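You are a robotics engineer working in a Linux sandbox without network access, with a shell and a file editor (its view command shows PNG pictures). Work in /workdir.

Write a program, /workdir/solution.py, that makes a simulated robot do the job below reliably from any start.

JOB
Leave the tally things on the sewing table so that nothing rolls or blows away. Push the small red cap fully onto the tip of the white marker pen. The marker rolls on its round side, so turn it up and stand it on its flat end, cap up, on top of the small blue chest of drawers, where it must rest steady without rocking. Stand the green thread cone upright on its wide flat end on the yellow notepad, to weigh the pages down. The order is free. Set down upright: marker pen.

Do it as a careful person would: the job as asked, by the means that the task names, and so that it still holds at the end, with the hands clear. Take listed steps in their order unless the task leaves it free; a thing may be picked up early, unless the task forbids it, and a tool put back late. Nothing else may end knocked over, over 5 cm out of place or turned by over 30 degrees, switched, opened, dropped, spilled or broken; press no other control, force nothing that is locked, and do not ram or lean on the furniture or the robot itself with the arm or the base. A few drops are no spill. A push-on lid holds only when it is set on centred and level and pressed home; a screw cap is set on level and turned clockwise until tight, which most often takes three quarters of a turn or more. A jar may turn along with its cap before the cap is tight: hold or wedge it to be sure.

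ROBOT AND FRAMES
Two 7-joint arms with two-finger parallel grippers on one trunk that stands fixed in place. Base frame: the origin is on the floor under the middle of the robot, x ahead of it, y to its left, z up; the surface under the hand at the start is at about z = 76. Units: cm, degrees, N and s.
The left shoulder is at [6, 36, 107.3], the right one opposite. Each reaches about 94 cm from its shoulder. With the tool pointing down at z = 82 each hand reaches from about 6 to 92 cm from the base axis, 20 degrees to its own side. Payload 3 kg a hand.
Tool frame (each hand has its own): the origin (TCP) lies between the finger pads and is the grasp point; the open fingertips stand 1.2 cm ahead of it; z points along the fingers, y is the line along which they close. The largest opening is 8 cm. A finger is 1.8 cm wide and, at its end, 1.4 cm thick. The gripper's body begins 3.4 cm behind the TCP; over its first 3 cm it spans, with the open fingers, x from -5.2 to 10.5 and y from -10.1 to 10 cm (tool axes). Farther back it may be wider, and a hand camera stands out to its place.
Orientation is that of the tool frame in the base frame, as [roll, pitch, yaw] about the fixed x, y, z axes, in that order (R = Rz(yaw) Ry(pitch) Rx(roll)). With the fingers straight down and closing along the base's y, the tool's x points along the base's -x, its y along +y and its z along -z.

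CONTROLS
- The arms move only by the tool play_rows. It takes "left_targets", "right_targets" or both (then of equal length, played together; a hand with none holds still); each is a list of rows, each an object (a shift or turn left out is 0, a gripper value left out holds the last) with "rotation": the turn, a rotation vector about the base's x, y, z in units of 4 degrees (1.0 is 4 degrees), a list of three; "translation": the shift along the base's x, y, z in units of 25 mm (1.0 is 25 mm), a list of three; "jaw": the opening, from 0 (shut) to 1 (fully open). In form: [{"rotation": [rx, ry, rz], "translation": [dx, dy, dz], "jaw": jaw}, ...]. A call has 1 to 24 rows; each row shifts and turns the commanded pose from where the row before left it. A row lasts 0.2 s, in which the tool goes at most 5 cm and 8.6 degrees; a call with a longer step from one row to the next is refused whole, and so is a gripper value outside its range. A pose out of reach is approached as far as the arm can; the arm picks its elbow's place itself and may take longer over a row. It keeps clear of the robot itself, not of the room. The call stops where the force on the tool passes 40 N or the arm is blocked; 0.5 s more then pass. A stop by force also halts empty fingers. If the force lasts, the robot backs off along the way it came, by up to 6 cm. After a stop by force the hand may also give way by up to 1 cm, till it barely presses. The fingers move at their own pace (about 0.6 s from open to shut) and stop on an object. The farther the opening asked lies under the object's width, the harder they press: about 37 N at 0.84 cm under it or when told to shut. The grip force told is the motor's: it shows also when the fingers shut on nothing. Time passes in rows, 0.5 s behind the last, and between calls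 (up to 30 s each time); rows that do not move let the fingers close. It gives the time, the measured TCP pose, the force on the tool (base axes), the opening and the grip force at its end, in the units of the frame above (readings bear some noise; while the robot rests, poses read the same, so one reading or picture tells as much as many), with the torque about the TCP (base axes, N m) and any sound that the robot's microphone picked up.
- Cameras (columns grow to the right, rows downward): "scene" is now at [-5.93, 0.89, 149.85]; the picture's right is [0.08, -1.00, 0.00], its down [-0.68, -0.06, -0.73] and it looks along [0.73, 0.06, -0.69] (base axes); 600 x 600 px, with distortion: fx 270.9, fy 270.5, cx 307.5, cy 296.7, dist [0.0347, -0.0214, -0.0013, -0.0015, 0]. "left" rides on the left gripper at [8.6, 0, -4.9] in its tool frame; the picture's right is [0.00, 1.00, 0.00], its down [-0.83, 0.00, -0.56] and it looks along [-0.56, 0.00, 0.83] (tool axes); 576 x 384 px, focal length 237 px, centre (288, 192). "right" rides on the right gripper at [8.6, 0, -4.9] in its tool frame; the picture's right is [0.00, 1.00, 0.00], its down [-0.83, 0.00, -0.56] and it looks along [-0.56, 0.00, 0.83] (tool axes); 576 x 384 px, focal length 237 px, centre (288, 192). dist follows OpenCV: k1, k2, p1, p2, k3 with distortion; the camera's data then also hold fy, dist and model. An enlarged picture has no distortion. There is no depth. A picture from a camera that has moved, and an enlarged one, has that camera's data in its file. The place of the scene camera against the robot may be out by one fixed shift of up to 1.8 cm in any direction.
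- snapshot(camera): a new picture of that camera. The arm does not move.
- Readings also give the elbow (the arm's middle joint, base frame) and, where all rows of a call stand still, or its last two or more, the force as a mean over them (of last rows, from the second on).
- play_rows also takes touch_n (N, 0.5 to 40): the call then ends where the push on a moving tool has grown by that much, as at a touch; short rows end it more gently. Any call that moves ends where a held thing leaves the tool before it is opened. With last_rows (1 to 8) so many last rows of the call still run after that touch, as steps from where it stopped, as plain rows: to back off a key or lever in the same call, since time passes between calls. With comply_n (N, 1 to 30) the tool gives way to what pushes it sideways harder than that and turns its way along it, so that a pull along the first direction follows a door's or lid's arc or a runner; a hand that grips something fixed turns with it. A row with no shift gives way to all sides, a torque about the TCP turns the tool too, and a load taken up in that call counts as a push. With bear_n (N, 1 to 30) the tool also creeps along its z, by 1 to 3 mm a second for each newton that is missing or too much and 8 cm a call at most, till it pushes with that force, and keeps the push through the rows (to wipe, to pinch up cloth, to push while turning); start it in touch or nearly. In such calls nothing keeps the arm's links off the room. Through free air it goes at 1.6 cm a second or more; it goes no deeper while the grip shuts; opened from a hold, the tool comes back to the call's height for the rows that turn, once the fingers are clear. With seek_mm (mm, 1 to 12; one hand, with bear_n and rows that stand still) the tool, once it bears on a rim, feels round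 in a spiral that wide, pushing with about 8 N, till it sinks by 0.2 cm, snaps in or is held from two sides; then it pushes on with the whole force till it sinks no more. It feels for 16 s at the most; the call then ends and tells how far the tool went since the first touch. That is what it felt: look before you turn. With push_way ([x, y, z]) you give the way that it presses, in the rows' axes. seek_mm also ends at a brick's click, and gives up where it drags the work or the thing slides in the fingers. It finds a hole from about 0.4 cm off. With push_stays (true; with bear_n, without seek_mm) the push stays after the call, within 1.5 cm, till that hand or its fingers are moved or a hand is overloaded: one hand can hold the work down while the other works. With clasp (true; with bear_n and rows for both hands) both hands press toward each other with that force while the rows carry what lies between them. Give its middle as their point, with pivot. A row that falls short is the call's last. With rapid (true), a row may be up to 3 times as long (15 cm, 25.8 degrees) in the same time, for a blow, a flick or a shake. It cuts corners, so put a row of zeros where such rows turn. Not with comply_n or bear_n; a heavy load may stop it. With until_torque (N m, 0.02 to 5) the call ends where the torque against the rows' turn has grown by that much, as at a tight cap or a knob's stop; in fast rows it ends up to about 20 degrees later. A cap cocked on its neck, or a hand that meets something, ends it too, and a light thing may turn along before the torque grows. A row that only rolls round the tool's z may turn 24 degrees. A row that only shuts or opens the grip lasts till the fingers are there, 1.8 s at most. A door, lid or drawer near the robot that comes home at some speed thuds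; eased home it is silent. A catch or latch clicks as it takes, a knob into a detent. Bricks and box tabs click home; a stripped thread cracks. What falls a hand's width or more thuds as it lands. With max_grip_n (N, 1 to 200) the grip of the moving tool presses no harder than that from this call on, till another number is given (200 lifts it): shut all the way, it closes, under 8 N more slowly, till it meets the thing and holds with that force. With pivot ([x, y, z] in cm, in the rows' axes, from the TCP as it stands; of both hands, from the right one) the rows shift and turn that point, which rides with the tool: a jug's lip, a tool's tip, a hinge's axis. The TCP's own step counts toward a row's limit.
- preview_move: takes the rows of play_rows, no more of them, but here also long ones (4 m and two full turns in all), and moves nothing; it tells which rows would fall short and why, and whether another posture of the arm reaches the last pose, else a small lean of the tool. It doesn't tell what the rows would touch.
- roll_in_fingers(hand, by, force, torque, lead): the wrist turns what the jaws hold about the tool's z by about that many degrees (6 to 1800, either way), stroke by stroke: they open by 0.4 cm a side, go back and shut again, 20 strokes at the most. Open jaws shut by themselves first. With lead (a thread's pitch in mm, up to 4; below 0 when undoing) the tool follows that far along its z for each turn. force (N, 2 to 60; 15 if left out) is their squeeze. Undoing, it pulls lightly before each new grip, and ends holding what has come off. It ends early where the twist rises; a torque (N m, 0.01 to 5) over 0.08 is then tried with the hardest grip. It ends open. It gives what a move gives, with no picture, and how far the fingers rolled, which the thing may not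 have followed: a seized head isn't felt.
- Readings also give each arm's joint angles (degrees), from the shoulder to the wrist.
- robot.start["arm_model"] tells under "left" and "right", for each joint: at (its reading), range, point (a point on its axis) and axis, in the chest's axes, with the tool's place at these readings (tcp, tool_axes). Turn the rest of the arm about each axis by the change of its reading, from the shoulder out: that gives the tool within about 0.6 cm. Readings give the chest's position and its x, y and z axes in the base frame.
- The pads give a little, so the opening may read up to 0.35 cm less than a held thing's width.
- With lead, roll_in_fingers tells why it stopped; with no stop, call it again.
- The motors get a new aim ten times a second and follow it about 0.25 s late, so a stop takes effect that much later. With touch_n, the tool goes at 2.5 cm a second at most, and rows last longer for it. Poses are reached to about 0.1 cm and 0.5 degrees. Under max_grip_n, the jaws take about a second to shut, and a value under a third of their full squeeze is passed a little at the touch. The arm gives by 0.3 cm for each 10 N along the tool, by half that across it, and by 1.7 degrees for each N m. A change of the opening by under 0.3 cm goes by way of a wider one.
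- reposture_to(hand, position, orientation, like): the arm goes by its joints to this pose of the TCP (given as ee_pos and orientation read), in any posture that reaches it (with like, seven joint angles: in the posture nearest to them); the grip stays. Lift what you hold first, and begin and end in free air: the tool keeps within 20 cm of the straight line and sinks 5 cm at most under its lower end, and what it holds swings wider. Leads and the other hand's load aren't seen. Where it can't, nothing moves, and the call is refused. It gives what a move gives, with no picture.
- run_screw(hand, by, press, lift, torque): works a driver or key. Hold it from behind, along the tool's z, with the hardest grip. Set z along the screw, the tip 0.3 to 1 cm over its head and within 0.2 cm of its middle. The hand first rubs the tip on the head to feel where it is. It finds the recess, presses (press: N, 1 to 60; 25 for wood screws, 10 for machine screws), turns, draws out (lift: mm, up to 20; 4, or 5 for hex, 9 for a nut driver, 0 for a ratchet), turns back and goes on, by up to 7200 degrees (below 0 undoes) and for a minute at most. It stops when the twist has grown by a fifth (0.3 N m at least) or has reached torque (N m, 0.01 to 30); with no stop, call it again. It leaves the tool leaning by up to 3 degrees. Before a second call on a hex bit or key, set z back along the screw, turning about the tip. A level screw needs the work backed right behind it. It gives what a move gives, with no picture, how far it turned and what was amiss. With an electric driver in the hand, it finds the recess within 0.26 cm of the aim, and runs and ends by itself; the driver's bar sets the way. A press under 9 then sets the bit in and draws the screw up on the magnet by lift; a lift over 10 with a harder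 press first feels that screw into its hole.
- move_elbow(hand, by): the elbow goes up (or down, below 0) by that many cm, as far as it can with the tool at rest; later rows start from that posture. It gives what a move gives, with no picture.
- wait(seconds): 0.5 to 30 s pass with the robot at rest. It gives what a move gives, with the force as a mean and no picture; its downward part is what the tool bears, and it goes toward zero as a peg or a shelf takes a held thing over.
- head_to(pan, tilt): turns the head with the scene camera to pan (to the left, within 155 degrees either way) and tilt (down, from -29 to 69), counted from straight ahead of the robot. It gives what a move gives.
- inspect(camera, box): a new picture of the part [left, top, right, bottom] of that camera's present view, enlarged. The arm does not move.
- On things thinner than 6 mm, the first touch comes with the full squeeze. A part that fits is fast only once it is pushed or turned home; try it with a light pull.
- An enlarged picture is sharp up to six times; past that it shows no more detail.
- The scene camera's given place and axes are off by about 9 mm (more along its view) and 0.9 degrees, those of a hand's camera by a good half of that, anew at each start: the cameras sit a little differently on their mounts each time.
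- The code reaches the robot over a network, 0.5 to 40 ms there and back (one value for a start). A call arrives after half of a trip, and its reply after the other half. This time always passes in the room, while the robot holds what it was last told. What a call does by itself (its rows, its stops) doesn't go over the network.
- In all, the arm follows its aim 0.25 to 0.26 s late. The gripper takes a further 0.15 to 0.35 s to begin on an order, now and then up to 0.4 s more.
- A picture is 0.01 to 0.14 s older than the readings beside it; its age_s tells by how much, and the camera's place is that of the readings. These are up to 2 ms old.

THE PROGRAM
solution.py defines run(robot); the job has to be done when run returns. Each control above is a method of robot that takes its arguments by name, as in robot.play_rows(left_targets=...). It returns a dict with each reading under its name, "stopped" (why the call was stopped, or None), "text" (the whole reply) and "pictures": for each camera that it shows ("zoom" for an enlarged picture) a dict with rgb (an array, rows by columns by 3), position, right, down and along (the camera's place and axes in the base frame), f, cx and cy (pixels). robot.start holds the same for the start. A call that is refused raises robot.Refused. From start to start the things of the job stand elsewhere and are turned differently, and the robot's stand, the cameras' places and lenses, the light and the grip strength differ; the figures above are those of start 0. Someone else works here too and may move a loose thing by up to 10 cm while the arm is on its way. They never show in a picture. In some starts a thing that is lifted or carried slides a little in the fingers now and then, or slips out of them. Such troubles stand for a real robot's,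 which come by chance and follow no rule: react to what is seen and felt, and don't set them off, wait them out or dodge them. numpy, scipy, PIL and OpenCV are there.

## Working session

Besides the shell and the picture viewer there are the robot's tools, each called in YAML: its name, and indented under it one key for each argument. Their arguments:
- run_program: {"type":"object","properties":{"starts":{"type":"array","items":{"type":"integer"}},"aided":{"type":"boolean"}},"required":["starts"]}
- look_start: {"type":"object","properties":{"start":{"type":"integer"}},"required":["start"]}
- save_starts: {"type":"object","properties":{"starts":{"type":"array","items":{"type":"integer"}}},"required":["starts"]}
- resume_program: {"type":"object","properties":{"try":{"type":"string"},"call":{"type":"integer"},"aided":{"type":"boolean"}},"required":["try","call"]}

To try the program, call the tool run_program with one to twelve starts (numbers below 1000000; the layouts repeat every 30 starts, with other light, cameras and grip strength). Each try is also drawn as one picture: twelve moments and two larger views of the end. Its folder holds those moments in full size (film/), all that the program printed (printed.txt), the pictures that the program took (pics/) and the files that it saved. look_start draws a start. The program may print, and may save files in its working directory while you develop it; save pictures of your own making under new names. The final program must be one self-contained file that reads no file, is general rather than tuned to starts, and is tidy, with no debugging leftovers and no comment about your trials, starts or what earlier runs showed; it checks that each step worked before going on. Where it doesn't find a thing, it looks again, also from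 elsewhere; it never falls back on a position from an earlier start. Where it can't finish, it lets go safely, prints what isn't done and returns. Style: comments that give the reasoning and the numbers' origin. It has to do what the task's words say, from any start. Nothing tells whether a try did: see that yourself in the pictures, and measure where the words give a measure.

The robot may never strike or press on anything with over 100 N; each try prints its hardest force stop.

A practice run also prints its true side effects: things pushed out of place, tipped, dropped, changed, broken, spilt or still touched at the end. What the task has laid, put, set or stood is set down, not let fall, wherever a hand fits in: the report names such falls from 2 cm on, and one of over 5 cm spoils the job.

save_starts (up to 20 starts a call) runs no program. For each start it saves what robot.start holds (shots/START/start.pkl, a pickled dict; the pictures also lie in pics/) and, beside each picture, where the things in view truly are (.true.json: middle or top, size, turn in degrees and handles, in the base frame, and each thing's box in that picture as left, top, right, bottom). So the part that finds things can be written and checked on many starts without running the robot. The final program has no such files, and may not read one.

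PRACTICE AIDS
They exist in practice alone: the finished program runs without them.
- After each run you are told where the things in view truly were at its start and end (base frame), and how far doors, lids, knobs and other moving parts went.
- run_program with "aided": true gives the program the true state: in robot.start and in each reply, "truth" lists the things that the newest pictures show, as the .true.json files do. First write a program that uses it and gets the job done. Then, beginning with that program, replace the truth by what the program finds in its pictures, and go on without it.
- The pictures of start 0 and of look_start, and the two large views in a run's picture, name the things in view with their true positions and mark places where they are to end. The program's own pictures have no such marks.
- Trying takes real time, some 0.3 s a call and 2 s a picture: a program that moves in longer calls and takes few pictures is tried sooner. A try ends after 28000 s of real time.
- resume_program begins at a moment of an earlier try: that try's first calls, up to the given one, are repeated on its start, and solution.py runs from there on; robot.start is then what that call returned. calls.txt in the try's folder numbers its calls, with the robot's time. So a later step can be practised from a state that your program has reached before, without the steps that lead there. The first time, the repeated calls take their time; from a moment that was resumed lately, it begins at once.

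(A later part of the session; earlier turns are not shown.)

```bash
cd /workdir && ls && ls src dev runs && wc -l src/*.py && cat src/a_head.py
```

```text
dev
pics
runs
shots
solution.py
src
start0
summ.py
dev:
base.py
build.sh
cam.py
ev.sh
kin.py
mont.py
t.py
t1.py
t2.py
t3.py
t4.py
t5.py
t6.py
tr.sh
trace.py
tv.py

runs:
002_start1
004_start0
005_start0
006_start0
007_start0
008_start0
009_start0
010_start0
011_start0
012_start0
013_start0
014_start0
015_start0
016_start1
016_start2
016_start3
016_start4
016_start5
016_start6
017_start6

src:
a_head.py
b_vision.py
c_motion.py
d_room.py
e_job.py
  140 src/a_head.py
  254 src/b_vision.py
  249 src/c_motion.py
  239 src/d_room.py
  255 src/e_job.py
 1137 total
"""Cap the marker, stand it on the chest of drawers, and stand the green cone on the notepad.

One hand stands the marker on the chest and then pushes the cap onto it from above, so the job
also works where only one arm reaches that side of the table.  Things are found by fitting their
outlines to the pictures; every move is first played on a model of the arm and checked against a
model of the table.  Units: cm, degrees, N.  A pose is a 4 x 4 matrix in the base frame.
"""
import itertools

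import cv2
import numpy as np
from scipy.ndimage import map_coordinates
from scipy.optimize import least_squares
from scipy.spatial.transform import Rotation

TABLE_Z, FULL_OPENING = 76.0, 8.0   # given with the robot
TABLE_WIDTH = 80.0                  # this and all sizes below are measured in the cameras' pictures
CHEST_SIZE = (16.0, 18.0, 12.2)     # the drawers pull out along the first of these
PAD_SIZE = (21.0, 27.5, 0.8)        # the yellow page, without its red binding
BARREL_TOP, NECK_TOP = 8.77, 11.27  # marker: heights of the two steps over its flat end
UP = np.array([0.0, 0.0, 1.0])


class Setback(Exception):
    """A step went wrong in a way that a fresh look and another try may mend."""


# ---------------------------------------------------------------- geometry

def unit(v):
    return np.asarray(v, float) / np.linalg.norm(v)


def level(heading):
    """The horizontal unit vector of a heading."""
    return np.array([np.cos(np.radians(heading)), np.sin(np.radians(heading)), 0.0])


def heading_of(v):
    return float(np.degrees(np.arctan2(v[1], v[0])))


def angle_between(a, b):
    return float(np.degrees(np.arccos(np.clip(unit(a) @ unit(b), -1, 1))))


def make_pose(position=(0, 0, 0), turn=(0, 0, 0)):
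    """The pose at a position, turned by a rotation vector."""
    pose = np.eye(4)
    pose[:3, :3] = Rotation.from_rotvec(turn, degrees=True).as_matrix()
    pose[:3, 3] = position
    return pose


def shifted(pose, by):
    return make_pose(by) @ pose


def turned(pose, turn, about):
    return make_pose(about, turn) @ make_pose(-np.asarray(about)) @ pose


def apply(pose, points):
    return np.asarray(points, float) @ pose[:3, :3].T + pose[:3, 3]


def stands(pose):
    return pose[2, 2] > 0.9


def tool_pose(position, heading, tilt):
    """Fingers down and camera behind, then tilted so that the fingers point towards the heading."""
    down = make_pose(turn=(0, 180 - tilt, 0))
    return make_pose(position, heading * UP) @ down


def backed_off(tool, distance):
    return tool @ make_pose(-distance * UP)


# ---------------------------------------------------------------- the things' shapes

def lathe(*profile):
    """Points round a convex turned part, from its (height, radius) pairs."""
    a = np.linspace(0, 2 * np.pi, 40, endpoint=False)
    return np.vstack([np.c_[r * np.cos(a), r * np.sin(a), np.full_like(a, z)] for z, r in profile])


def cuboid(size, foot=(0, 0, 0)):
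    corners = itertools.product((-0.5, 0.5), (-0.5, 0.5), (0, 1))
    return np.array(list(corners)) * size + foot


class Shape:
    """A thing in its own frame: the origin under its foot, z upwards when it stands.

    Only its coloured parts are listed, as convex solids or as faces of four corners, since white
    and grey do not show against the table.
    A grip is the TCP's height on the axis, the tool's tilt from it, and a price for that choice.
    """

    def __init__(self, name, colour, parts, match, length=0.0, radius=0.0, slant=0.0, grips=()):
        self.name, self.colour, self.parts, self.grips = name, colour, parts, grips
        self.match = match          # the least overlap with a picture that counts as seeing it
        self.length, self.radius = length, radius
        self.slant = slant          # how far the axis dips when the thing lies on its side
        self.opening = min(2 * radius + 2.6, FULL_OPENING)      # leaves 1.3 cm beside each finger
        points = np.vstack(parts)
        self.low, self.high = points.min(0), points.max(0)
        self.middle = UP * (self.low + self.high) / 2
        self.reach = np.linalg.norm(points - self.middle, axis=1).max()

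    def resting(self, floor, heading, lying):
        """The pose on a level floor, with the coloured middle over the base frame's origin."""
        pose = make_pose(turn=heading * UP)
        if lying:
            pose = pose @ make_pose(turn=(0, 90 + self.slant, 0))
        x, y, _ = apply(pose, self.middle)
        return shifted(pose, (-x, -y, floor + (self.radius if lying else 0.0)))


# Grips tilted below zero come from the side with the camera towards the top, as a lying thing
# needs.  The cone is held just under the end of its winding, where the palm clears its tube.
MARKER = Shape("marker", "red",
               [lathe((BARREL_TOP, 0.56), (10.75, 0.56), (11.33, 0.29)),
                lathe((11.33, 0.19), (11.92, 0.19), (12.2, 0.02))],
               match=0.75, length=12.2, radius=0.9, grips=((6.2, -78, 0), (6.2, -62, 5)))
CAP = Shape("cap", "red",
            [lathe((0, 0.9), (4.49, 0.9), (4.75, 0.7)), cuboid((0.44, 0.32, 3.5), (1.02, 0, 0.82))],
            match=0.78, length=4.75, radius=0.9,
            grips=((3.5, 20, 0), (3.5, 32, 3), (3.6, 45, 10), (3.0, -58, 200)))
PEN = Shape("capped marker", "red", [part + BARREL_TOP * UP for part in CAP.parts],
            match=0.78, length=BARREL_TOP + CAP.length, radius=0.9, grips=MARKER.grips)
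CONE = Shape("cone", "green", [lathe((0.4, 2.95), (1.2, 3.38), (10.3, 2.43))],
             match=0.65, length=12.0, radius=3.4, slant=6.0,
             grips=((9.0, 10, 0), (9.0, 28, 1), (9.0, 45, 4), (8.0, -80, 200)))
# The chest is blue on its top, back and flanks; the drawers on its +x side are grey.
CHEST = Shape("chest", "blue", [cuboid(CHEST_SIZE)[corners] for corners in
                                ([1, 3, 5, 7], [0, 1, 2, 3], [0, 1, 4, 5], [2, 3, 6, 7])], match=0.7)
PAD = Shape("pad", "yellow", [cuboid(PAD_SIZE)], match=0.6)
```

```bash
cd /workdir && cat src/b_vision.py
```

```text
# ---------------------------------------------------------------- pictures

class Camera:
    """What is learnt about one camera: its colour cast and how it sits on its mount."""

    def __init__(self, picture):
        # The brighter half of any wide view is table, wall and robot, all of them neutral grey.
        pixels = picture["rgb"].reshape(-1, 3).astype(float)
        bright = pixels[(pixels.min(1) > np.median(pixels.min(1))) & (pixels.max(1) < 250)]
        self.gain = np.median(bright.mean(1, keepdims=True) / bright, axis=0)
        self.mount = np.zeros(6)    # shift and turn from the reported pose, in the camera's axes
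        self.calibrated = False


class View:
    """A picture without distortion and colour cast, and the camera that took it.

    What lies behind the given balls (the arms) counts as unseen.
    """

    def __init__(self, picture, camera, balls=()):
        self.camera, self.f = camera, picture["f"]
        self.centre = np.array([picture["cx"], picture["cy"]]) - 0.5    # to whole-pixel indices
        rgb = np.ascontiguousarray(picture["rgb"])
        if "dist" in picture:
            matrix = np.array([[self.f, 0, self.centre[0]], [0, self.f, self.centre[1]], [0, 0, 1]])
            rgb = cv2.undistort(rgb, matrix, np.asarray(picture["dist"], float))
        self.rgb = cv2.GaussianBlur(rgb * camera.gain, (0, 0), 0.8)
        self.size = np.array(rgb.shape[1::-1])
        self.reported = np.eye(4)
        self.reported[:3] = np.transpose([picture[k] for k in ("right", "down", "along", "position")])
        self.masks = {}
        self.clear = np.ones(rgb.shape[:2], np.uint8)
        for ball in balls:
            (u, v), depth = self.project(ball[:3])
            if depth > ball[3] + 1:
                cv2.circle(self.clear, (round(u), round(v)), round(self.f * (ball[3] + 0.2) / depth), 0, -1)

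    def pose(self):
        return self.reported @ make_pose(self.camera.mount[:3], self.camera.mount[3:])

    def project(self, points):
        """Pixels and depths of points; what lies behind the lens lands far outside the picture."""
        pose = self.pose()
        local = (np.asarray(points, float) - pose[:3, 3]) @ pose[:3, :3]
        depth = np.maximum(local[..., 2], 0.5)
        return self.centre + self.f * local[..., :2] / depth[..., None], depth

    def shows(self, pixels):
        return np.all((pixels >= 0) & (pixels <= self.size - 1), axis=-1)

    def at_height(self, pixel, z):
        """Where a pixel's ray meets a level, or None if it does not."""
        pose = self.pose()
        ray = pose[:3, :3] @ np.append((pixel - self.centre) / self.f, 1)
        along = (z - pose[2, 3]) / ray[2]
        return pose[:3, 3] + along * ray if along > 0 else None

    def mask(self, colour):
        """Colours are told by ratios of the channels, which shade leaves alone.

        The limits lie about midway between a thing under glare and its nearest look-alike: the
        brown door and the stain for red and yellow, the floor and the vivid crate for blue.
        """
        if colour not in self.masks:
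            r, g, b = np.moveaxis(self.rgb, 2, 0)
            if colour == "red":
                mask = (r - g > 0.12 * (r + g) + 3) & (b > g - 0.07 * r) & (r - b > 0.6 * (r - g))
            elif colour == "green":
                mask = (g - r > 0.1 * (g + r) + 2) & (g - b > 0.3 * (g - r))
            elif colour == "yellow":
                mask = (g - b > 0.08 * (g + b) + 4) & (abs(r - g) < 0.45 * (g - b))
            else:
                mask = (b - r > 0.035 * (b + r) + 4) & (b < 2.6 * r) & (g - r > 0.25 * (b - r))
            kernel = np.ones((3, 3), np.uint8)
            mask = cv2.morphologyEx(mask.astype(np.uint8), cv2.MORPH_CLOSE, kernel)
            self.masks[colour] = cv2.morphologyEx(mask, cv2.MORPH_OPEN, kernel)
        return self.masks[colour]

    def blobs(self, colour):
        """Centre and area of each patch of a colour, the largest first."""
        _, _, stats, centres = cv2.connectedComponentsWithStats(self.mask(colour))
        return sorted(zip(centres[1:], stats[1:, cv2.CC_STAT_AREA]), key=lambda blob: -blob[1])[:15]

    def hulls(self, shape, pose):
        """The outline of each part of a thing, as a convex polygon of pixels."""
        lens = (self.reported[:3, 3] - pose[:3, 3]) @ pose[:3, :3]
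        for part in shape.parts:
            if len(part) == 4 and (lens - part.mean(0)) @ (part.mean(0) - shape.middle) < 0:
                continue    # a face that is turned away
            pixels = self.project(apply(pose, part))[0]
            yield pixels[cv2.convexHull(pixels.astype(np.float32), returnPoints=False)[:, 0]]

    def drawn(self, shape, pose):
        mask = np.zeros(self.rgb.shape[:2], np.uint8)
        for hull in self.hulls(shape, pose):
            cv2.fillConvexPoly(mask, np.rint(hull * 16).astype(np.int32), 1, shift=4)
        return mask

    def share_seen(self, shape, pose):
        """How much of a thing's outline lies in the picture and clear of the arms."""
        whole = sum(cv2.contourArea(hull.astype(np.float32)) for hull in self.hulls(shape, pose))
        return (self.drawn(shape, pose) & self.clear).sum() / max(whole, 1)

    def patch(self, shape, pose, slack):
        """The patches of a thing's colour that it would touch at a pose, within some cm."""
        _, depth = self.project(apply(pose, shape.middle))
        away = cv2.distanceTransform(1 - self.drawn(shape, pose), cv2.DIST_L2, 3)
        _, labels = cv2.connectedComponents(self.mask(shape.colour))
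        touched = np.unique(labels[away <= slack * self.f / depth])
        return np.isin(labels, touched[touched > 0]).astype(np.uint8)

    def overlap(self, shape, pose):
        """Intersection over union of a thing's outline and the patch under it: 1 is a match."""
        drawn, patch = self.drawn(shape, pose), self.patch(shape, pose, 0)
        return (drawn & patch & self.clear).sum() / max(((drawn | patch) & self.clear).sum(), 1)

    def edge(self, patch):
        """Up to 160 points of a patch's outline, each moved to the steepest change of colour.

        A threshold alone would misplace the edge by a pixel against light or dark ground, which
        matters where distance is judged from width.
        """
        contours, _ = cv2.findContours(patch, cv2.RETR_EXTERNAL, cv2.CHAIN_APPROX_NONE)
        if not contours:
            return np.zeros((0, 2))
        points = np.vstack([c[:, 0] for c in contours])
        points = points[np.all((points > 3) & (points < self.size - 4), axis=1)]
        points = points[self.clear[points[:, 1], points[:, 0]] > 0]
        points = points[::len(points) // 160 + 1]
        slope_v, slope_u = np.gradient(cv2.GaussianBlur(patch.astype(float), (0, 0), 2))
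        normals = np.c_[slope_u[points[:, 1], points[:, 0]], slope_v[points[:, 1], points[:, 0]]]
        normals /= np.linalg.norm(normals, axis=1, keepdims=True) + 1e-9
        steps = np.arange(-4, 4.1, 0.5)
        line = points[:, None] + steps[:, None] * normals[:, None]
        colours = np.stack([map_coordinates(self.rgb[..., c], (line[..., 1], line[..., 0]), order=1,
                                            mode="nearest") for c in range(3)], axis=-1)
        change = np.linalg.norm(np.gradient(colours, axis=1), axis=-1)
        weight = np.maximum(change - 0.6 * change.max(1, keepdims=True), 1e-9)
        return points + normals * (weight @ steps / weight.sum(1))[:, None]

    def misses(self, shape, pose, points):
        """How many pixels each point lies outside a thing's outline."""
        distances = [np.full(len(points), 1000.0)]
        for hull in self.hulls(shape, pose):
            sides = np.roll(hull, -1, axis=0) - hull
            normals = sides[:, ::-1] * (1, -1) / (np.linalg.norm(sides, axis=1, keepdims=True) + 1e-9)
            distances.append((points @ normals.T - (hull * normals).sum(1)).max(1))
        return np.min(distances, axis=0)


# How far a fit may change a pose: shift along x, y, z; turn about x, y, z; spin about its own axis.
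ON_SURFACE = (5, 5, 0, 0, 0, 60, 0)
ROLLING = (5, 5, 0, 0, 0, 60, 90)
IN_HAND = (1, 0.3, 1, 0.3, 10, 0.3, 30)     # in the tool's axes: flat pads leave it one plane
MOUNT_SPREAD = (0.35, 0.35, 0.35, 0.35, 0.35, 0.35)     # the stated 5 mm and 0.5 degrees, per axis


def fit(shape, pose, views, freedom, slack=0.5, axes=np.eye(3), calibrate=False):
    """The pose near a guess whose outline suits the views best, and the worst view's overlap.

    With calibrate, the mount of the camera that took the views is fitted along with it.
    """
    edges = [view.edge(view.patch(shape, pose, slack)) for view in views]
    if min(len(edge) for edge in edges) < 12:
        return pose, 0.0
    free = np.flatnonzero(freedom)
    spread = np.r_[np.take(freedom, free), MOUNT_SPREAD if calibrate else ()]
    middle = apply(pose, shape.middle)

    def changed(x):
        change = np.zeros(7)
        change[free] = x[:len(free)]
        if calibrate:
            views[0].camera.mount = x[len(free):].copy()
        moved = shifted(turned(pose, axes @ change[3:6], middle), axes @ change[:3])
        return moved @ make_pose(turn=change[6] * UP)

    def residuals(x, tolerance):
        candidate = changed(x * spread)
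        miss = np.concatenate([v.misses(shape, candidate, e) for v, e in zip(views, edges)])
        # Edges made by whatever hides part of the thing are outliers: the Cauchy loss drops them.
        return np.r_[np.sign(miss) * tolerance * np.sqrt(np.log1p((miss / tolerance) ** 2)), 2 * x]

    x = np.zeros(len(spread))
    for tolerance in (12.0, 3.0, 1.0):
        x = least_squares(residuals, x, args=(tolerance,), ftol=1e-4, max_nfev=25).x
    pose = changed(x * spread)
    return pose, min(view.overlap(shape, pose) for view in views)


def freedom_at_rest(shape, pose):
    return ROLLING if shape in (CAP, PEN) and not stands(pose) else ON_SURFACE


def resting_poses(shape, view, pixel, floor):
    """The ways in which a thing may stand or lie on a floor and show at a pixel."""
    clipped = shape in (CAP, PEN)
    headings = range(0, 360, 90) if clipped else (0,) if shape.radius else range(0, 360, 30)
    poses = [shape.resting(floor, heading, False) for heading in headings]
    if shape.radius:
        spins = (-60, 60) if clipped else (0,)      # a lying cap rolls until its clip is down
        poses += [shape.resting(floor, heading, True) @ make_pose(turn=spin * UP)
                  for heading in range(0, 360, 30) for spin in spins]
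    for pose in poses:
        place = view.at_height(pixel, apply(pose, shape.middle)[2])
        if place is not None:
            yield shifted(pose, place * (1, 1, 0))


def centred(shape, pose, view, pixel):
    """A pose moved on its level so that the centre of its outline falls on a pixel."""
    moments, z = cv2.moments(view.drawn(shape, pose)), apply(pose, shape.middle)[2]
    centre = np.array([moments["m10"], moments["m01"]]) / max(moments["m00"], 1)
    wanted, got = view.at_height(pixel, z), view.at_height(centre, z)
    return pose if wanted is None or got is None else shifted(pose, wanted - got)


def find_table(views, weights):
    """The table's frame: origin in the middle of its near edge, x into the table.

    The views are laid flat on the table's level, bright counting for the table and dark (the
    floor) against it; a pattern of the near edge and both sides is then slid and turned over that.
    """
    half = 150
    xs = np.arange(-half, half + 1.0)
    grid = np.stack([*np.meshgrid(xs, xs), np.full((len(xs), len(xs)), TABLE_Z)], axis=-1)
    evidence = np.zeros(grid.shape[:2], np.float32)
    for view, weight in zip(views, weights):
        pixels, depth = view.project(grid)
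        u, v = np.moveaxis(np.clip(np.rint(pixels), 0, view.size - 1).astype(int), -1, 0)
        seen = view.shows(pixels) & (depth > 5) & (view.clear[v, u] > 0)
        light = view.rgb.min(2)[v, u]
        if seen.any():
            white = np.percentile(light[seen], 90)
            evidence += weight * seen * np.clip((light / white - 0.47) * 8, -1, 1)
    band, depth, side = 4, 50, int(TABLE_WIDTH / 2)
    pattern = -np.ones((2 * (side + band), depth + band), np.float32)
    pattern[band:-band, band:] = 1
    pattern[2 * band:-2 * band, 2 * band:] = 0
    origin = np.array([band - 0.5, band + side - 0.5])

    def match(yaw):
        matrix = cv2.getRotationMatrix2D((half, half), yaw, 1)
        scores = cv2.matchTemplate(cv2.warpAffine(evidence, matrix, evidence.shape), pattern, cv2.TM_CCORR)
        scores[:, :half] = scores[:, half + 90:] = 0    # the near edge is ahead and within reach
        _, score, _, corner = cv2.minMaxLoc(scores)
        return score, yaw, np.array(corner) + origin - half

    rough = max(match(yaw) for yaw in range(-100, 101, 2))[1]
    _, yaw, place = max(match(yaw) for yaw in rough + np.arange(-2, 2.1, 0.5))
    return make_pose(turn=yaw * UP) @ make_pose((*place, TABLE_Z))
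```

```bash
cd /workdir && cat src/c_motion.py
```

```text
# ---------------------------------------------------------------- the arms

# The hand and wrist as balls in the tool frame: x, y, z, radius.
HAND_BALLS = ([(0, y, z, 2.4) for y in (-8, -4, 0, 4, 8) for z in (-6, -10)]
              + [(-3.2, 0, -6.8, 2.4), (4.8, 0, -7.5, 2.4), (8.7, 0, -6.6, 2.4), (0, -7, -14, 2.5),
                 (0, 7, -14, 2.5), (0, 0, -15, 4.6), (0, 0, -20, 5), (0, 0, -25, 5.5)])
CAMERA_PLACE = (8.6, 0, -4.9)


def tool_balls(opening, load=None, grip=None):
    """The hand with its fingers at an opening, and with a thing held at a pose in the tool frame."""
    balls = HAND_BALLS + [(0, side * (opening / 2 + out), z, radius) for side in (-1, 1)
                          for out, z, radius in ((0.7, 0.3, 0.9), (1.0, -1.2, 1.1), (1.2, -2.8, 1.3))]
    if load:
        heights = np.linspace(0.6 * load.radius, load.length - load.radius, 5)
        balls = balls + [(*apply(grip, height * UP), load.radius) for height in heights]
    return np.array(balls, float)


def placed(poses, balls):
    """Balls carried by each of many poses."""
    centres = balls[:, :3] @ poses[:, :3, :3].swapaxes(1, 2) + poses[:, None, :3, 3]
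    return np.concatenate([centres, np.broadcast_to(balls[:, 3:], (*centres.shape[:2], 1))], axis=2)


def differences(starts, goals):
    """Shifts and turns (in radians) that lead from many poses to their goals."""
    turns = Rotation.from_matrix(goals[:, :3, :3] @ starts[:, :3, :3].swapaxes(1, 2))
    return goals[:, :3, 3] - starts[:, :3, 3], turns.as_rotvec()


class Arm:
    """One arm: its controls, its latest readings, what it holds, and a model of its joints."""

    def __init__(self, robot, side):
        self.robot, self.side = robot, side
        self.outwards = 1 if side == "left" else -1
        self.load = self.grip = self.taken_at = None    # the thing, its pose in the tool frame
        self.read(robot.start)

        model = robot.start["arm_model"][side]
        trunk = np.array(robot.start["chest position"])
        self.points, self.axes = model["point"] + trunk, np.array([unit(a) for a in model["axis"]])
        self.zero, self.limits = np.array(model["at"]), np.transpose(model["range"]).astype(float)
        self.limits[0, 3] = 30      # at 27 degrees the elbow is straight and the arm loses its way
        self.tool = np.eye(4)
        self.tool[:3] = np.transpose([*model["tool_axes"], model["tcp"] + trunk])
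        self.twists = np.zeros((7, 4, 4))
        for twist, axis, point in zip(self.twists, self.axes, self.points):
            twist[:3] = np.cross(axis, [*np.eye(3), -point]).T
        self.shoulder = self.points[0]

        # The forearm is a tube up from the wrist, with a plate on the side of the robot's middle.
        elbow, wrist = self.points[3:5]
        along = self.axes[4] * np.sign(self.axes[4] @ (elbow - wrist))
        plate = -7.5 * self.outwards * self.axes[5]
        self.elbow_ball = np.array([(*elbow, 9.0)])
        self.forearm_balls = np.array([(*(wrist + d * along), 6.0) for d in (0, 8, 16, 24, 32)]
                                      + [(*(wrist + d * along + plate), 5.5) for d in (0, 8, 16)])

    def links(self, joints):
        """For many sets of joint angles: how far each link has moved, and then the tool's pose."""
        angles = np.radians(joints - self.zero)[:, :, None, None]
        turns = np.eye(4) + np.sin(angles) * self.twists + (1 - np.cos(angles)) * (self.twists @ self.twists)
        links = list(itertools.accumulate(turns.swapaxes(0, 1), np.matmul))
        return np.stack(links + [links[-1] @ self.tool], axis=1)

    def balls(self, joints, on_tool):
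        links = self.links(joints)
        return np.concatenate([placed(links[:, 3], self.elbow_ball), placed(links[:, 4], self.forearm_balls),
                               placed(links[:, 7], on_tool)], axis=1)

    def solve(self, joints, goals, rounds):
        """Joint angles for many goals, and which were reached.

        Damped least squares with 30 cm counting as one radian picks the elbow as the robot does.
        """
        for remaining in range(rounds, -1, -1):
            links = self.links(joints)
            shifts, turns = differences(links[:, 7], goals)
            errors = np.c_[shifts / 30, turns]
            if not remaining:
                return joints, np.linalg.norm(errors, axis=1) < 0.005
            axes = np.einsum("nkij,kj->nki", links[:, :7, :3, :3], self.axes)
            points = np.einsum("nkij,kj->nki", links[:, :7, :3, :3], self.points) + links[:, :7, :3, 3]
            rates = np.concatenate([np.cross(axes, links[:, 7:, :3, 3] - points) / 30, axes], axis=2)
            damped = rates.swapaxes(1, 2) @ rates + 1e-3 * np.eye(6)
            steps = np.degrees(rates @ np.linalg.solve(damped, errors[..., None]))[..., 0]
            steps /= np.maximum(1, abs(steps).max(1, keepdims=True) / 20)
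            joints = np.clip(joints + steps, *self.limits)

    def read(self, reply):
        self.pose = make_pose(reply[f"{self.side}_ee_pos"])
        self.pose[:3, :3] = Rotation.from_euler("xyz", reply[f"{self.side}_orientation"], degrees=True).as_matrix()
        self.joints = np.array(reply[f"{self.side}_joint angles"], float)
        self.opening = reply[f"{self.side}_opening"]
        self.stopped, self.text = reply["stopped"], reply["text"]

    def play(self, rows, **options):
        self.read(self.robot.play_rows(**{f"{self.side}_targets": rows}, **options))
        if self.load and self.opening < self.load.radius:
            lost, self.load = self.load, None
            raise Setback(f"the {lost.name} slipped out of the fingers")

    def set_opening(self, opening):
        if abs(opening - self.opening) > 0.3:
            self.play([{"jaw": opening / FULL_OPENING}])

    def slide(self, goal, pace, **options):
        """A straight move at some cm a row (and twice that in degrees); says if it was stopped."""
        shift, turn = (d[0] for d in differences(self.pose[None], goal[None]))
        turn = np.degrees(turn)
        count = int(max(np.linalg.norm(shift) / pace, np.linalg.norm(turn) / max(2 * pace, 1))) + 1
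        row = {"translation": (shift / count / 2.5).tolist(), "rotation": (turn / count / 4).tolist()}
        for done in range(0, count, 24):
            self.play([row] * min(24, count - done), **options)
            if self.stopped:
                return True
        return False

    def move(self, goal, pace=None):
        """A move through free air: 20 cm a second, or 12 with a load."""
        if self.slide(goal, pace or (2.4 if self.load else 4.0)):
            raise Setback(f"the {self.side} arm was stopped: {self.stopped}")
        if np.linalg.norm(self.pose[:3, 3] - goal[:3, 3]) > 1 or angle_between(self.pose[:3, 0], goal[:3, 0]) > 4:
            raise Setback(f"the {self.side} arm fell short of its goal")

    def feel(self, goal, pace, force):
        """A move that ends at a touch; says if there was one.  It overshoots by about one row."""
        return self.slide(goal, pace, touch_n=force)


# ---------------------------------------------------------------- planning

def block(pose, low, high, margin):
    """An obstacle: a box between two corners in a pose's frame, padded all round."""
    return np.linalg.inv(pose @ make_pose(np.add(low, high) / 2)), np.subtract(high, low) / 2, margin


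def rod(start, end, radius):
    turn = Rotation.align_vectors(end - start, UP)[0].as_rotvec(degrees=True)
    return block(make_pose(start, turn), (0, 0, 0), np.linalg.norm(end - start) * UP, radius)


class Rehearsal:
    """Prices postures and straight moves of an arm, many at a time; infinity rules one out.

    One unit is a step of 3 cm in free air.  Coming within 4 cm of an obstacle or 15 degrees of a
    joint's end costs extra, since neither the model nor the things' places are exact.
    """

    def __init__(self, arm, blocks, on_tool):
        self.arm, self.on_tool = arm, on_tool
        frames, self.halves, self.margins = (np.array(column) for column in zip(*blocks))
        self.axes, self.origins = frames[:, :3, :3].reshape(-1, 3).T, frames[:, :3, 3]
        # An arm that is too close to something already may still move away from it.
        self.least = np.minimum(self.gaps(arm.joints[None])[0] - 0.1, 0)

    def distances(self, points):
        local = (points @ self.axes).reshape(*points.shape[:-1], -1, 3) + self.origins
        outside = np.maximum(abs(local) - self.halves, 0)
        return np.sqrt(np.einsum("...i,...i", outside, outside)) - self.margins

    def gaps(self, joints):
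        balls = self.arm.balls(joints, self.on_tool)
        return (self.distances(balls[..., :3]) - balls[..., 3:]).min(1)

    def strain(self, joints):
        gaps = self.gaps(joints)
        leeway = np.minimum(joints - self.arm.limits[0], self.arm.limits[1] - joints)
        cost = 8 * (np.maximum(1 - gaps / 4, 0) ** 2).sum(1) + 5 * (np.maximum(1 - leeway / 15, 0) ** 2).sum(1)
        return np.where((gaps > self.least).all(1) & (leeway > 0).all(1), cost, np.inf)

    def sweep(self, joints, goals, costs):
        """The joint angles after straight moves, and the costs so far with theirs added."""
        joints, costs = joints.copy(), np.array(costs, float)
        starts = self.arm.links(joints)[:, 7]
        shifts, turns = differences(starts, goals)
        counts = np.maximum(np.linalg.norm(shifts, axis=1) / 3, np.linalg.norm(turns, axis=1) / 0.12) // 1 + 1
        for step in itertools.count(1):
            going = np.flatnonzero((counts >= step) & np.isfinite(costs))
            if not len(going):
                return joints, costs
            share, aims = step / counts[going, None], starts[going]
            aims[:, :3, 3] += share * shifts[going]
            aims[:, :3, :3] = Rotation.from_rotvec(share * turns[going]).as_matrix() @ aims[:, :3, :3]
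            after, reached = self.arm.solve(joints[going], aims, 2)
            travel = np.maximum(1, abs(after - joints[going]).max(1) / 10) ** 2
            costs[going] += np.where(reached, travel + self.strain(after), np.inf)
            joints[going] = after

    def follow(self, joints, paths, costs):
        """The costs so far with those of some straight moves, one after the other, added."""
        for goals in paths.swapaxes(0, 1):
            joints, costs = self.sweep(joints, goals, costs)
        return costs


def screen(far, near, options, costs):
    """Prices options without the way there.  An option is a pose in free air, judged by the far
    rehearsal, and the straight moves that follow it, judged by the near one."""
    joints, reached = far.arm.solve(np.tile(far.arm.joints, (len(options), 1)), options[:, 0], 30)
    costs = costs + np.where(reached, far.strain(joints), np.inf)
    return near.follow(joints, options[:, 1:], costs + abs(joints - far.arm.joints).max(1) / 10)


def plan(far, near, options, costs, random):
    """The index of the best option and the poses that lead to its first, or None.

    A tree of straight moves grows from the arm's posture through random poses, which lie above
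    and between the start, the goals and the free air before the robot.
    """
    arm = far.arm
    rough = screen(far, near, options, costs)
    chosen = [index for index in np.argsort(rough)[:10] if np.isfinite(rough[index])]
    if not chosen:
        return None
    tree = fresh = [(0.0, arm.joints, [])]
    best = (np.inf, None)
    for depth in range(7):
        pairs = list(itertools.product(fresh, chosen))
        if pairs:
            index = np.array([index for _, index in pairs])
            joints, totals = far.sweep(np.array([node[1] for node, _ in pairs]), options[index, 0],
                                       costs[index] + [node[0] for node, _ in pairs])
            totals = near.follow(joints, options[index, 1:], totals)
            (_, _, route), winner = pairs[totals.argmin()]
            if totals.min() < best[0]:
                best = (totals.min(), (winner, route + [options[winner, 0]]))
        if best[0] < rough.min() + 15 + 40 * depth:
            break
        parents = [tree[k] for k in random.integers(len(tree), size=60)]
        stops = np.array([waypoint(arm, options[random.choice(chosen), 0], random) for _ in parents])
        joints, totals = far.sweep(np.array([node[1] for node in parents]), stops, [node[0] for node in parents])
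        fresh = [(totals[k], joints[k], parents[k][2] + [stops[k]])
                 for k in np.argsort(totals)[:25] if np.isfinite(totals[k])]
        tree = tree + fresh
    return best[1]


def waypoint(arm, goal, random):
    easy = tool_pose(arm.shoulder + (35, 0, 0), 0, 0)
    poses = np.array([arm.pose, goal, easy])
    weights = random.dirichlet((0.5, 0.5, 0.25))
    stop = make_pose(weights @ poses[:, :3, 3] + random.normal(0, 7, 3) * (1, 1, 0) + random.uniform(0, 20) * UP)
    stop[:3, :3] = Rotation.from_matrix(poses[:, :3, :3]).mean(weights).as_matrix()
    return turned(stop, random.normal(0, (8, 8, 20)), stop[:3, 3])
```

```bash
cd /workdir && cat src/d_room.py
```

```text
# ---------------------------------------------------------------- what is where

# The table and what is fixed to it, in its frame: two corners of a box, and a padding that
# includes 1.5 cm for the error of that frame.
FIXTURES = (((0, -90, -10), (150, 90, 0), 0.0),             # top, widened over the trolley beside it
            ((15, -4, 0), (15, -4, 53), 2.5),               # thread stand: pole and crossbar,
            ((5, -4, 50), (25, -4, 50), 2.5),
            ((5.5, -6.5, 7), (10.5, -1.5, 7), 3.2),         # the empty disc and its pin,
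            ((8, -4, 7), (8, -4, 15), 2.0),
            ((20, -6, 7), (24, -2, 16), 4.0),               # the disc with the red cone
            ((35, 15.5, 16), (38.5, 23.5, 24.5), 1.5),      # handwheel
            ((38, 13, 0), (90, 28, 30), 1.5))               # sewing machine
HANDLES = ((-10.5, -3.5, 1), (10.5, 3.5, 8.5), 0.3)    # of the chest; on both sides, to be safe
WORK_AREA = ((0, -40, 0), (60, 40, 12.5), 1.0)      # kept clear of while a thing is unaccounted for
FLOORS = (TABLE_Z, TABLE_Z + PAD_SIZE[2], TABLE_Z + CHEST_SIZE[2])
SURVEY_SPOTS = ((12, 22), (12, -22), (32, -22), (30, 20), (10, 0), (50, -20), (30, 35), (45, 0))


class Room:
    """What is known of the table and the loose things on it, and the ways to learn more."""

    def __init__(self, robot):
        self.robot = robot
        self.arms = [Arm(robot, "left"), Arm(robot, "right")]
        self.random = np.random.default_rng(0)
        pictures = robot.start["pictures"]
        self.cameras = {name: Camera(pictures[name]) for name in ("left", "right", "scene")}
        # The head's camera counts half, as its place is twice as uncertain.
        self.table = find_table([self.view(name, pictures[name]) for name in self.cameras], (1, 1, 0.5))
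        self.things = [CHEST, PAD, CONE, CAP, MARKER]   # each is sought before what may be taken for it
        self.poses = {}                                 # of those that are found and not held

    def missing(self):
        held = [arm.load for arm in self.arms]
        return [shape for shape in self.things if shape not in self.poses and shape not in held]

    def middle(self, shape):
        return apply(self.poses[shape], shape.middle)

    def inset(self, point, support):
        """How far a point lies within the edges of the chest's or the pad's top."""
        return (support.high - abs(apply(np.linalg.inv(self.poses[support]), point)))[:2].min()

    def floor_under(self, shape, pose):
        """The height of what would carry a thing at a pose; None beside the table."""
        point = apply(pose, shape.length / 2 * UP)
        for support in (CHEST, PAD):
            if shape.radius and support in self.poses and self.inset(point, support) > 0:
                return TABLE_Z + support.high[2]
        x, y, _ = apply(np.linalg.inv(self.table), point)
        return TABLE_Z if -3 < x < 70 and abs(y) < TABLE_WIDTH / 2 + 3 else None

    # ---- moving about

    def blocks(self, arm, touching=None):
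        """All that an arm has to keep clear of."""
        blocks = [block(self.table, *fixture) for fixture in FIXTURES + (WORK_AREA,) * bool(self.missing())]
        for shape, pose in self.poses.items():
            if not shape.radius:
                blocks.append(block(pose, shape.low, shape.high, 0.3 * (shape is CHEST)))
            elif shape is not touching:
                blocks.append(rod(*apply(pose, np.outer((0.5 * shape.radius, shape.length - 0.7 * shape.radius), UP)),
                                  shape.radius + 0.3))
        if CHEST in self.poses:
            blocks.append(block(self.poses[CHEST], *HANDLES))
        other = self.arms[arm is self.arms[0]]
        elbow, wrist = other.balls(other.joints[None], tool_balls(0))[0, :2, :3]
        return blocks + [rod(other.shoulder, elbow, 10), rod(elbow, wrist, 13), rod(wrist, other.pose[:3, 3], 12),
                         rod(arm.shoulder, arm.shoulder - 40 * UP, 10)]

    def rehearsals(self, arm, opening, load, grip, touching=None):
        """One for the way there, and one for the last moves, which are meant to touch something."""
        return (Rehearsal(arm, self.blocks(arm), tool_balls(opening, load, grip)),
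                Rehearsal(arm, self.blocks(arm, touching), tool_balls(opening)))

    def go(self, arm, options, costs, touching=None):
        """Takes the arm to the first pose of the best option, and gives that option's index."""
        opening = arm.load.opening if arm.load else arm.opening
        found = plan(*self.rehearsals(arm, opening, arm.load, arm.grip, touching), options, costs, self.random)
        if found is None:
            raise Setback(f"the {arm.side} arm finds no free way")
        for pose in found[1]:
            arm.move(pose)
        return found[0]

    def park(self, arm):
        """Out of the other arm's way and well over the things, with the table in the camera's view."""
        places = np.array(list(itertools.product((32, 24, 40), (40, 30, 52, 64), (110, 104, 118))))
        options = [[tool_pose(place * (1, arm.outwards, 1), 0, 10)] for place in places]
        self.go(arm, np.array(options), np.linalg.norm(places - places[0], axis=1))

    def look(self, arm, point, distance, swing=0, tilt=15):
        """Points the fingers at a point, as near to a wished view as the arm and the room allow."""
        ways = np.array(list(itertools.product(range(-80, 81, 20), range(0, 61, 15), (0, 5, 12))))
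        bearing = heading_of(point - arm.shoulder)
        tools = np.array([backed_off(tool_pose(point, bearing + s, t), distance + more) for s, t, more in ways])
        lenses = np.array([apply(tool, CAMERA_PLACE) for tool in tools])
        lines = point + np.linspace(0.3, 1, 15)[:, None] * (lenses[:, None] - point)
        hidden = (Rehearsal(arm, self.blocks(arm), tool_balls(0)).distances(lines) < 0).any(1).sum(1)
        self.go(arm, tools[:, None], abs(ways - (swing, tilt, 0)) @ (0.8, 0.8, 3) + 50 * hidden)

    def nearest_arm(self, *points):
        return min(self.arms, key=lambda arm: np.linalg.norm(np.array(points) - arm.shoulder, axis=1).max())

    # ---- seeing

    def view(self, name, picture, with_load=True):
        """A picture in which the arms, and mostly what they hold, count as hiding the rest."""
        balls = []
        for arm in self.arms:
            on_tool = tool_balls(arm.opening, arm.load if with_load else None, arm.grip)
            balls += [*placed(arm.pose[None], on_tool)[0], *arm.balls(arm.joints[None], on_tool[:0])[0]]
        return View(picture, self.cameras[name], balls)

    def snapshot(self, name, with_load=True):
        return self.view(name, self.robot.snapshot(camera=name)["pictures"][name], with_load)

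    def close_up(self, name, wide, shape, pose, with_load=True):
        """An enlargement, up to the six times that stay sharp, of a thing and 1 cm around it."""
        pixel, depth = wide.project(apply(pose, shape.middle))
        share = max(2 * wide.f * (shape.reach + 1) / depth / wide.size.min(), 1 / 6)
        if share > 0.7:
            return wide
        half = share * wide.size / 2
        centre = np.clip(pixel, half, wide.size - half)
        box = np.rint([*(centre - half), *(centre + half)]).astype(int).tolist()
        return self.view(name, self.robot.inspect(camera=name, box=box)["pictures"]["zoom"], with_load)

    def guesses(self, shape, wide, pixel, area):
        """Poses of a thing at rest that would roughly explain a patch of its colour."""
        poses = [centred(shape, pose, wide, pixel) for floor in FLOORS
                 for pose in resting_poses(shape, wide, pixel, floor)
                 if self.floor_under(shape, pose) == floor and 0.3 < area / (wide.drawn(shape, pose).sum() + 1) < 2.5]
        return [pose for pose in poses if wide.overlap(shape, pose) > 0.3]

    def sight(self, shape, name, wide):
        """Measures a thing in a camera's present view, where it was or else anywhere.

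        Gives the view that showed it, or None.
        """
        known = self.poses.get(shape)
        claims = {other: wide.drawn(other, pose) for other, pose in self.poses.items() if other.colour == shape.colour}

        def owners(pixel):
            return [other for other, mask in claims.items() if mask[round(pixel[1]), round(pixel[0])]]

        best, found = shape.match, None
        for pixel, area in sorted(wide.blobs(shape.colour), key=lambda blob: shape not in owners(blob[0])):
            first = [known] if shape in owners(pixel) else []
            guesses = [] if owners(pixel) and not first else self.guesses(shape, wide, pixel, area)
            if best > shape.match + 0.1 or not first + guesses:
                continue
            view = self.close_up(name, wide, shape, (first + guesses)[0])
            for guess in first + sorted(guesses, key=lambda pose: -view.overlap(shape, pose))[:7]:
                pose, overlap = fit(shape, guess, [view], freedom_at_rest(shape, guess))
                # A part of the outline confirms a thing where it was, but does not place it anew.
                stayed = guess is known and np.linalg.norm(pose[:3, 3] - known[:3, 3]) < 1.5
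                overlap += 0.015 * stayed
                if overlap > best and view.share_seen(shape, pose) > (0.2 if stayed else 0.6):
                    best, found, self.poses[shape] = overlap, view, pose
                if best > 0.95:
                    break
        return found

    def search(self, name):
        """Seeks all missing things in a camera's present view."""
        if self.missing():
            wide = self.snapshot(name)
            for shape in self.missing():
                self.sight(shape, name, wide)

    def find_missing(self):
        """Looks with the cameras as they stand, and then from one place after another."""
        for arm in self.arms:
            self.search(arm.side)
        for spot in SURVEY_SPOTS:
            if not self.missing():
                return
            point = apply(self.table, (*spot, 3))
            arm = self.nearest_arm(point)
            try:
                self.look(arm, point, 28, swing=self.random.choice((-20, 0, 20)))
            except Setback:
                continue
            self.search(arm.side)
        if self.missing():
            near = apply(self.table, (20, 0, 0)) - self.robot.start["pictures"]["scene"]["position"]
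            self.robot.head_to(pan=heading_of(near), tilt=angle_between(near, near * (1, 1, 0)))
            self.search("scene")
        if self.missing():
            raise Setback("cannot find the " + " and the ".join(shape.name for shape in self.missing()))

    def expect(self, shape, name, wide):
        view = self.sight(shape, name, wide)
        if view is None:
            del self.poses[shape]
            raise Setback(f"the {shape.name} is not where it was")
        return view

    def examine(self, arm, shape, closer=0, **way):
        """Takes a look at a thing from a distance at which all of it is in the picture."""
        self.look(arm, self.middle(shape), 1.5 * shape.reach + 9 - closer, **way)
        return self.expect(shape, arm.side, self.snapshot(arm.side))

    def calibrate(self, arm, shape):
        """Finds how a hand's camera really sits, from one thing seen from four sides and distances."""
        camera = self.cameras[arm.side]
        if camera.calibrated:
            return
        views = [self.examine(arm, shape, closer, swing=swing, tilt=tilt)
                 for closer, swing, tilt in ((-3, -40, 15), (0, 0, 45), (-3, 40, 15), (4, 0, 0))]
        pose = self.poses[shape]
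        pose, overlap = fit(shape, pose, views, freedom_at_rest(shape, pose), slack=1, calibrate=True)
        if overlap < shape.match:
            camera.mount = np.zeros(6)
            raise Setback(f"the views of the {shape.name} disagree")
        self.poses[shape], camera.calibrated = pose, True

    def unchanged(self, arm, shape):
        """Measures a thing again, and any other that looks out of place; says if all stayed put."""
        before = dict(self.poses)
        wide = self.snapshot(arm.side)
        for other, pose in before.items():
            if other is not shape and wide.share_seen(other, pose) > 0.5 and wide.overlap(other, pose) < 0.4:
                self.sight(other, arm.side, wide)
        self.expect(shape, arm.side, wide)
        return all(np.linalg.norm(apply(pose, other.middle) - self.middle(other)) < 1.5
                   and angle_between(pose[:3, 2], self.poses[other][:3, 2]) < 10 for other, pose in before.items())

    def measure_load(self, arm):
        """Finds how the held thing sits in the fingers, as it may have slid."""
        shape, pose = arm.load, arm.pose @ arm.grip
        view = self.close_up(arm.side, self.snapshot(arm.side, False), shape, pose, False)
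        pose, overlap = fit(shape, pose, [view], IN_HAND, axes=arm.pose[:3, :3])
        if overlap < shape.match:
            raise Setback(f"cannot see how the {shape.name} sits in the fingers")
        arm.grip = np.linalg.inv(arm.pose) @ pose
```

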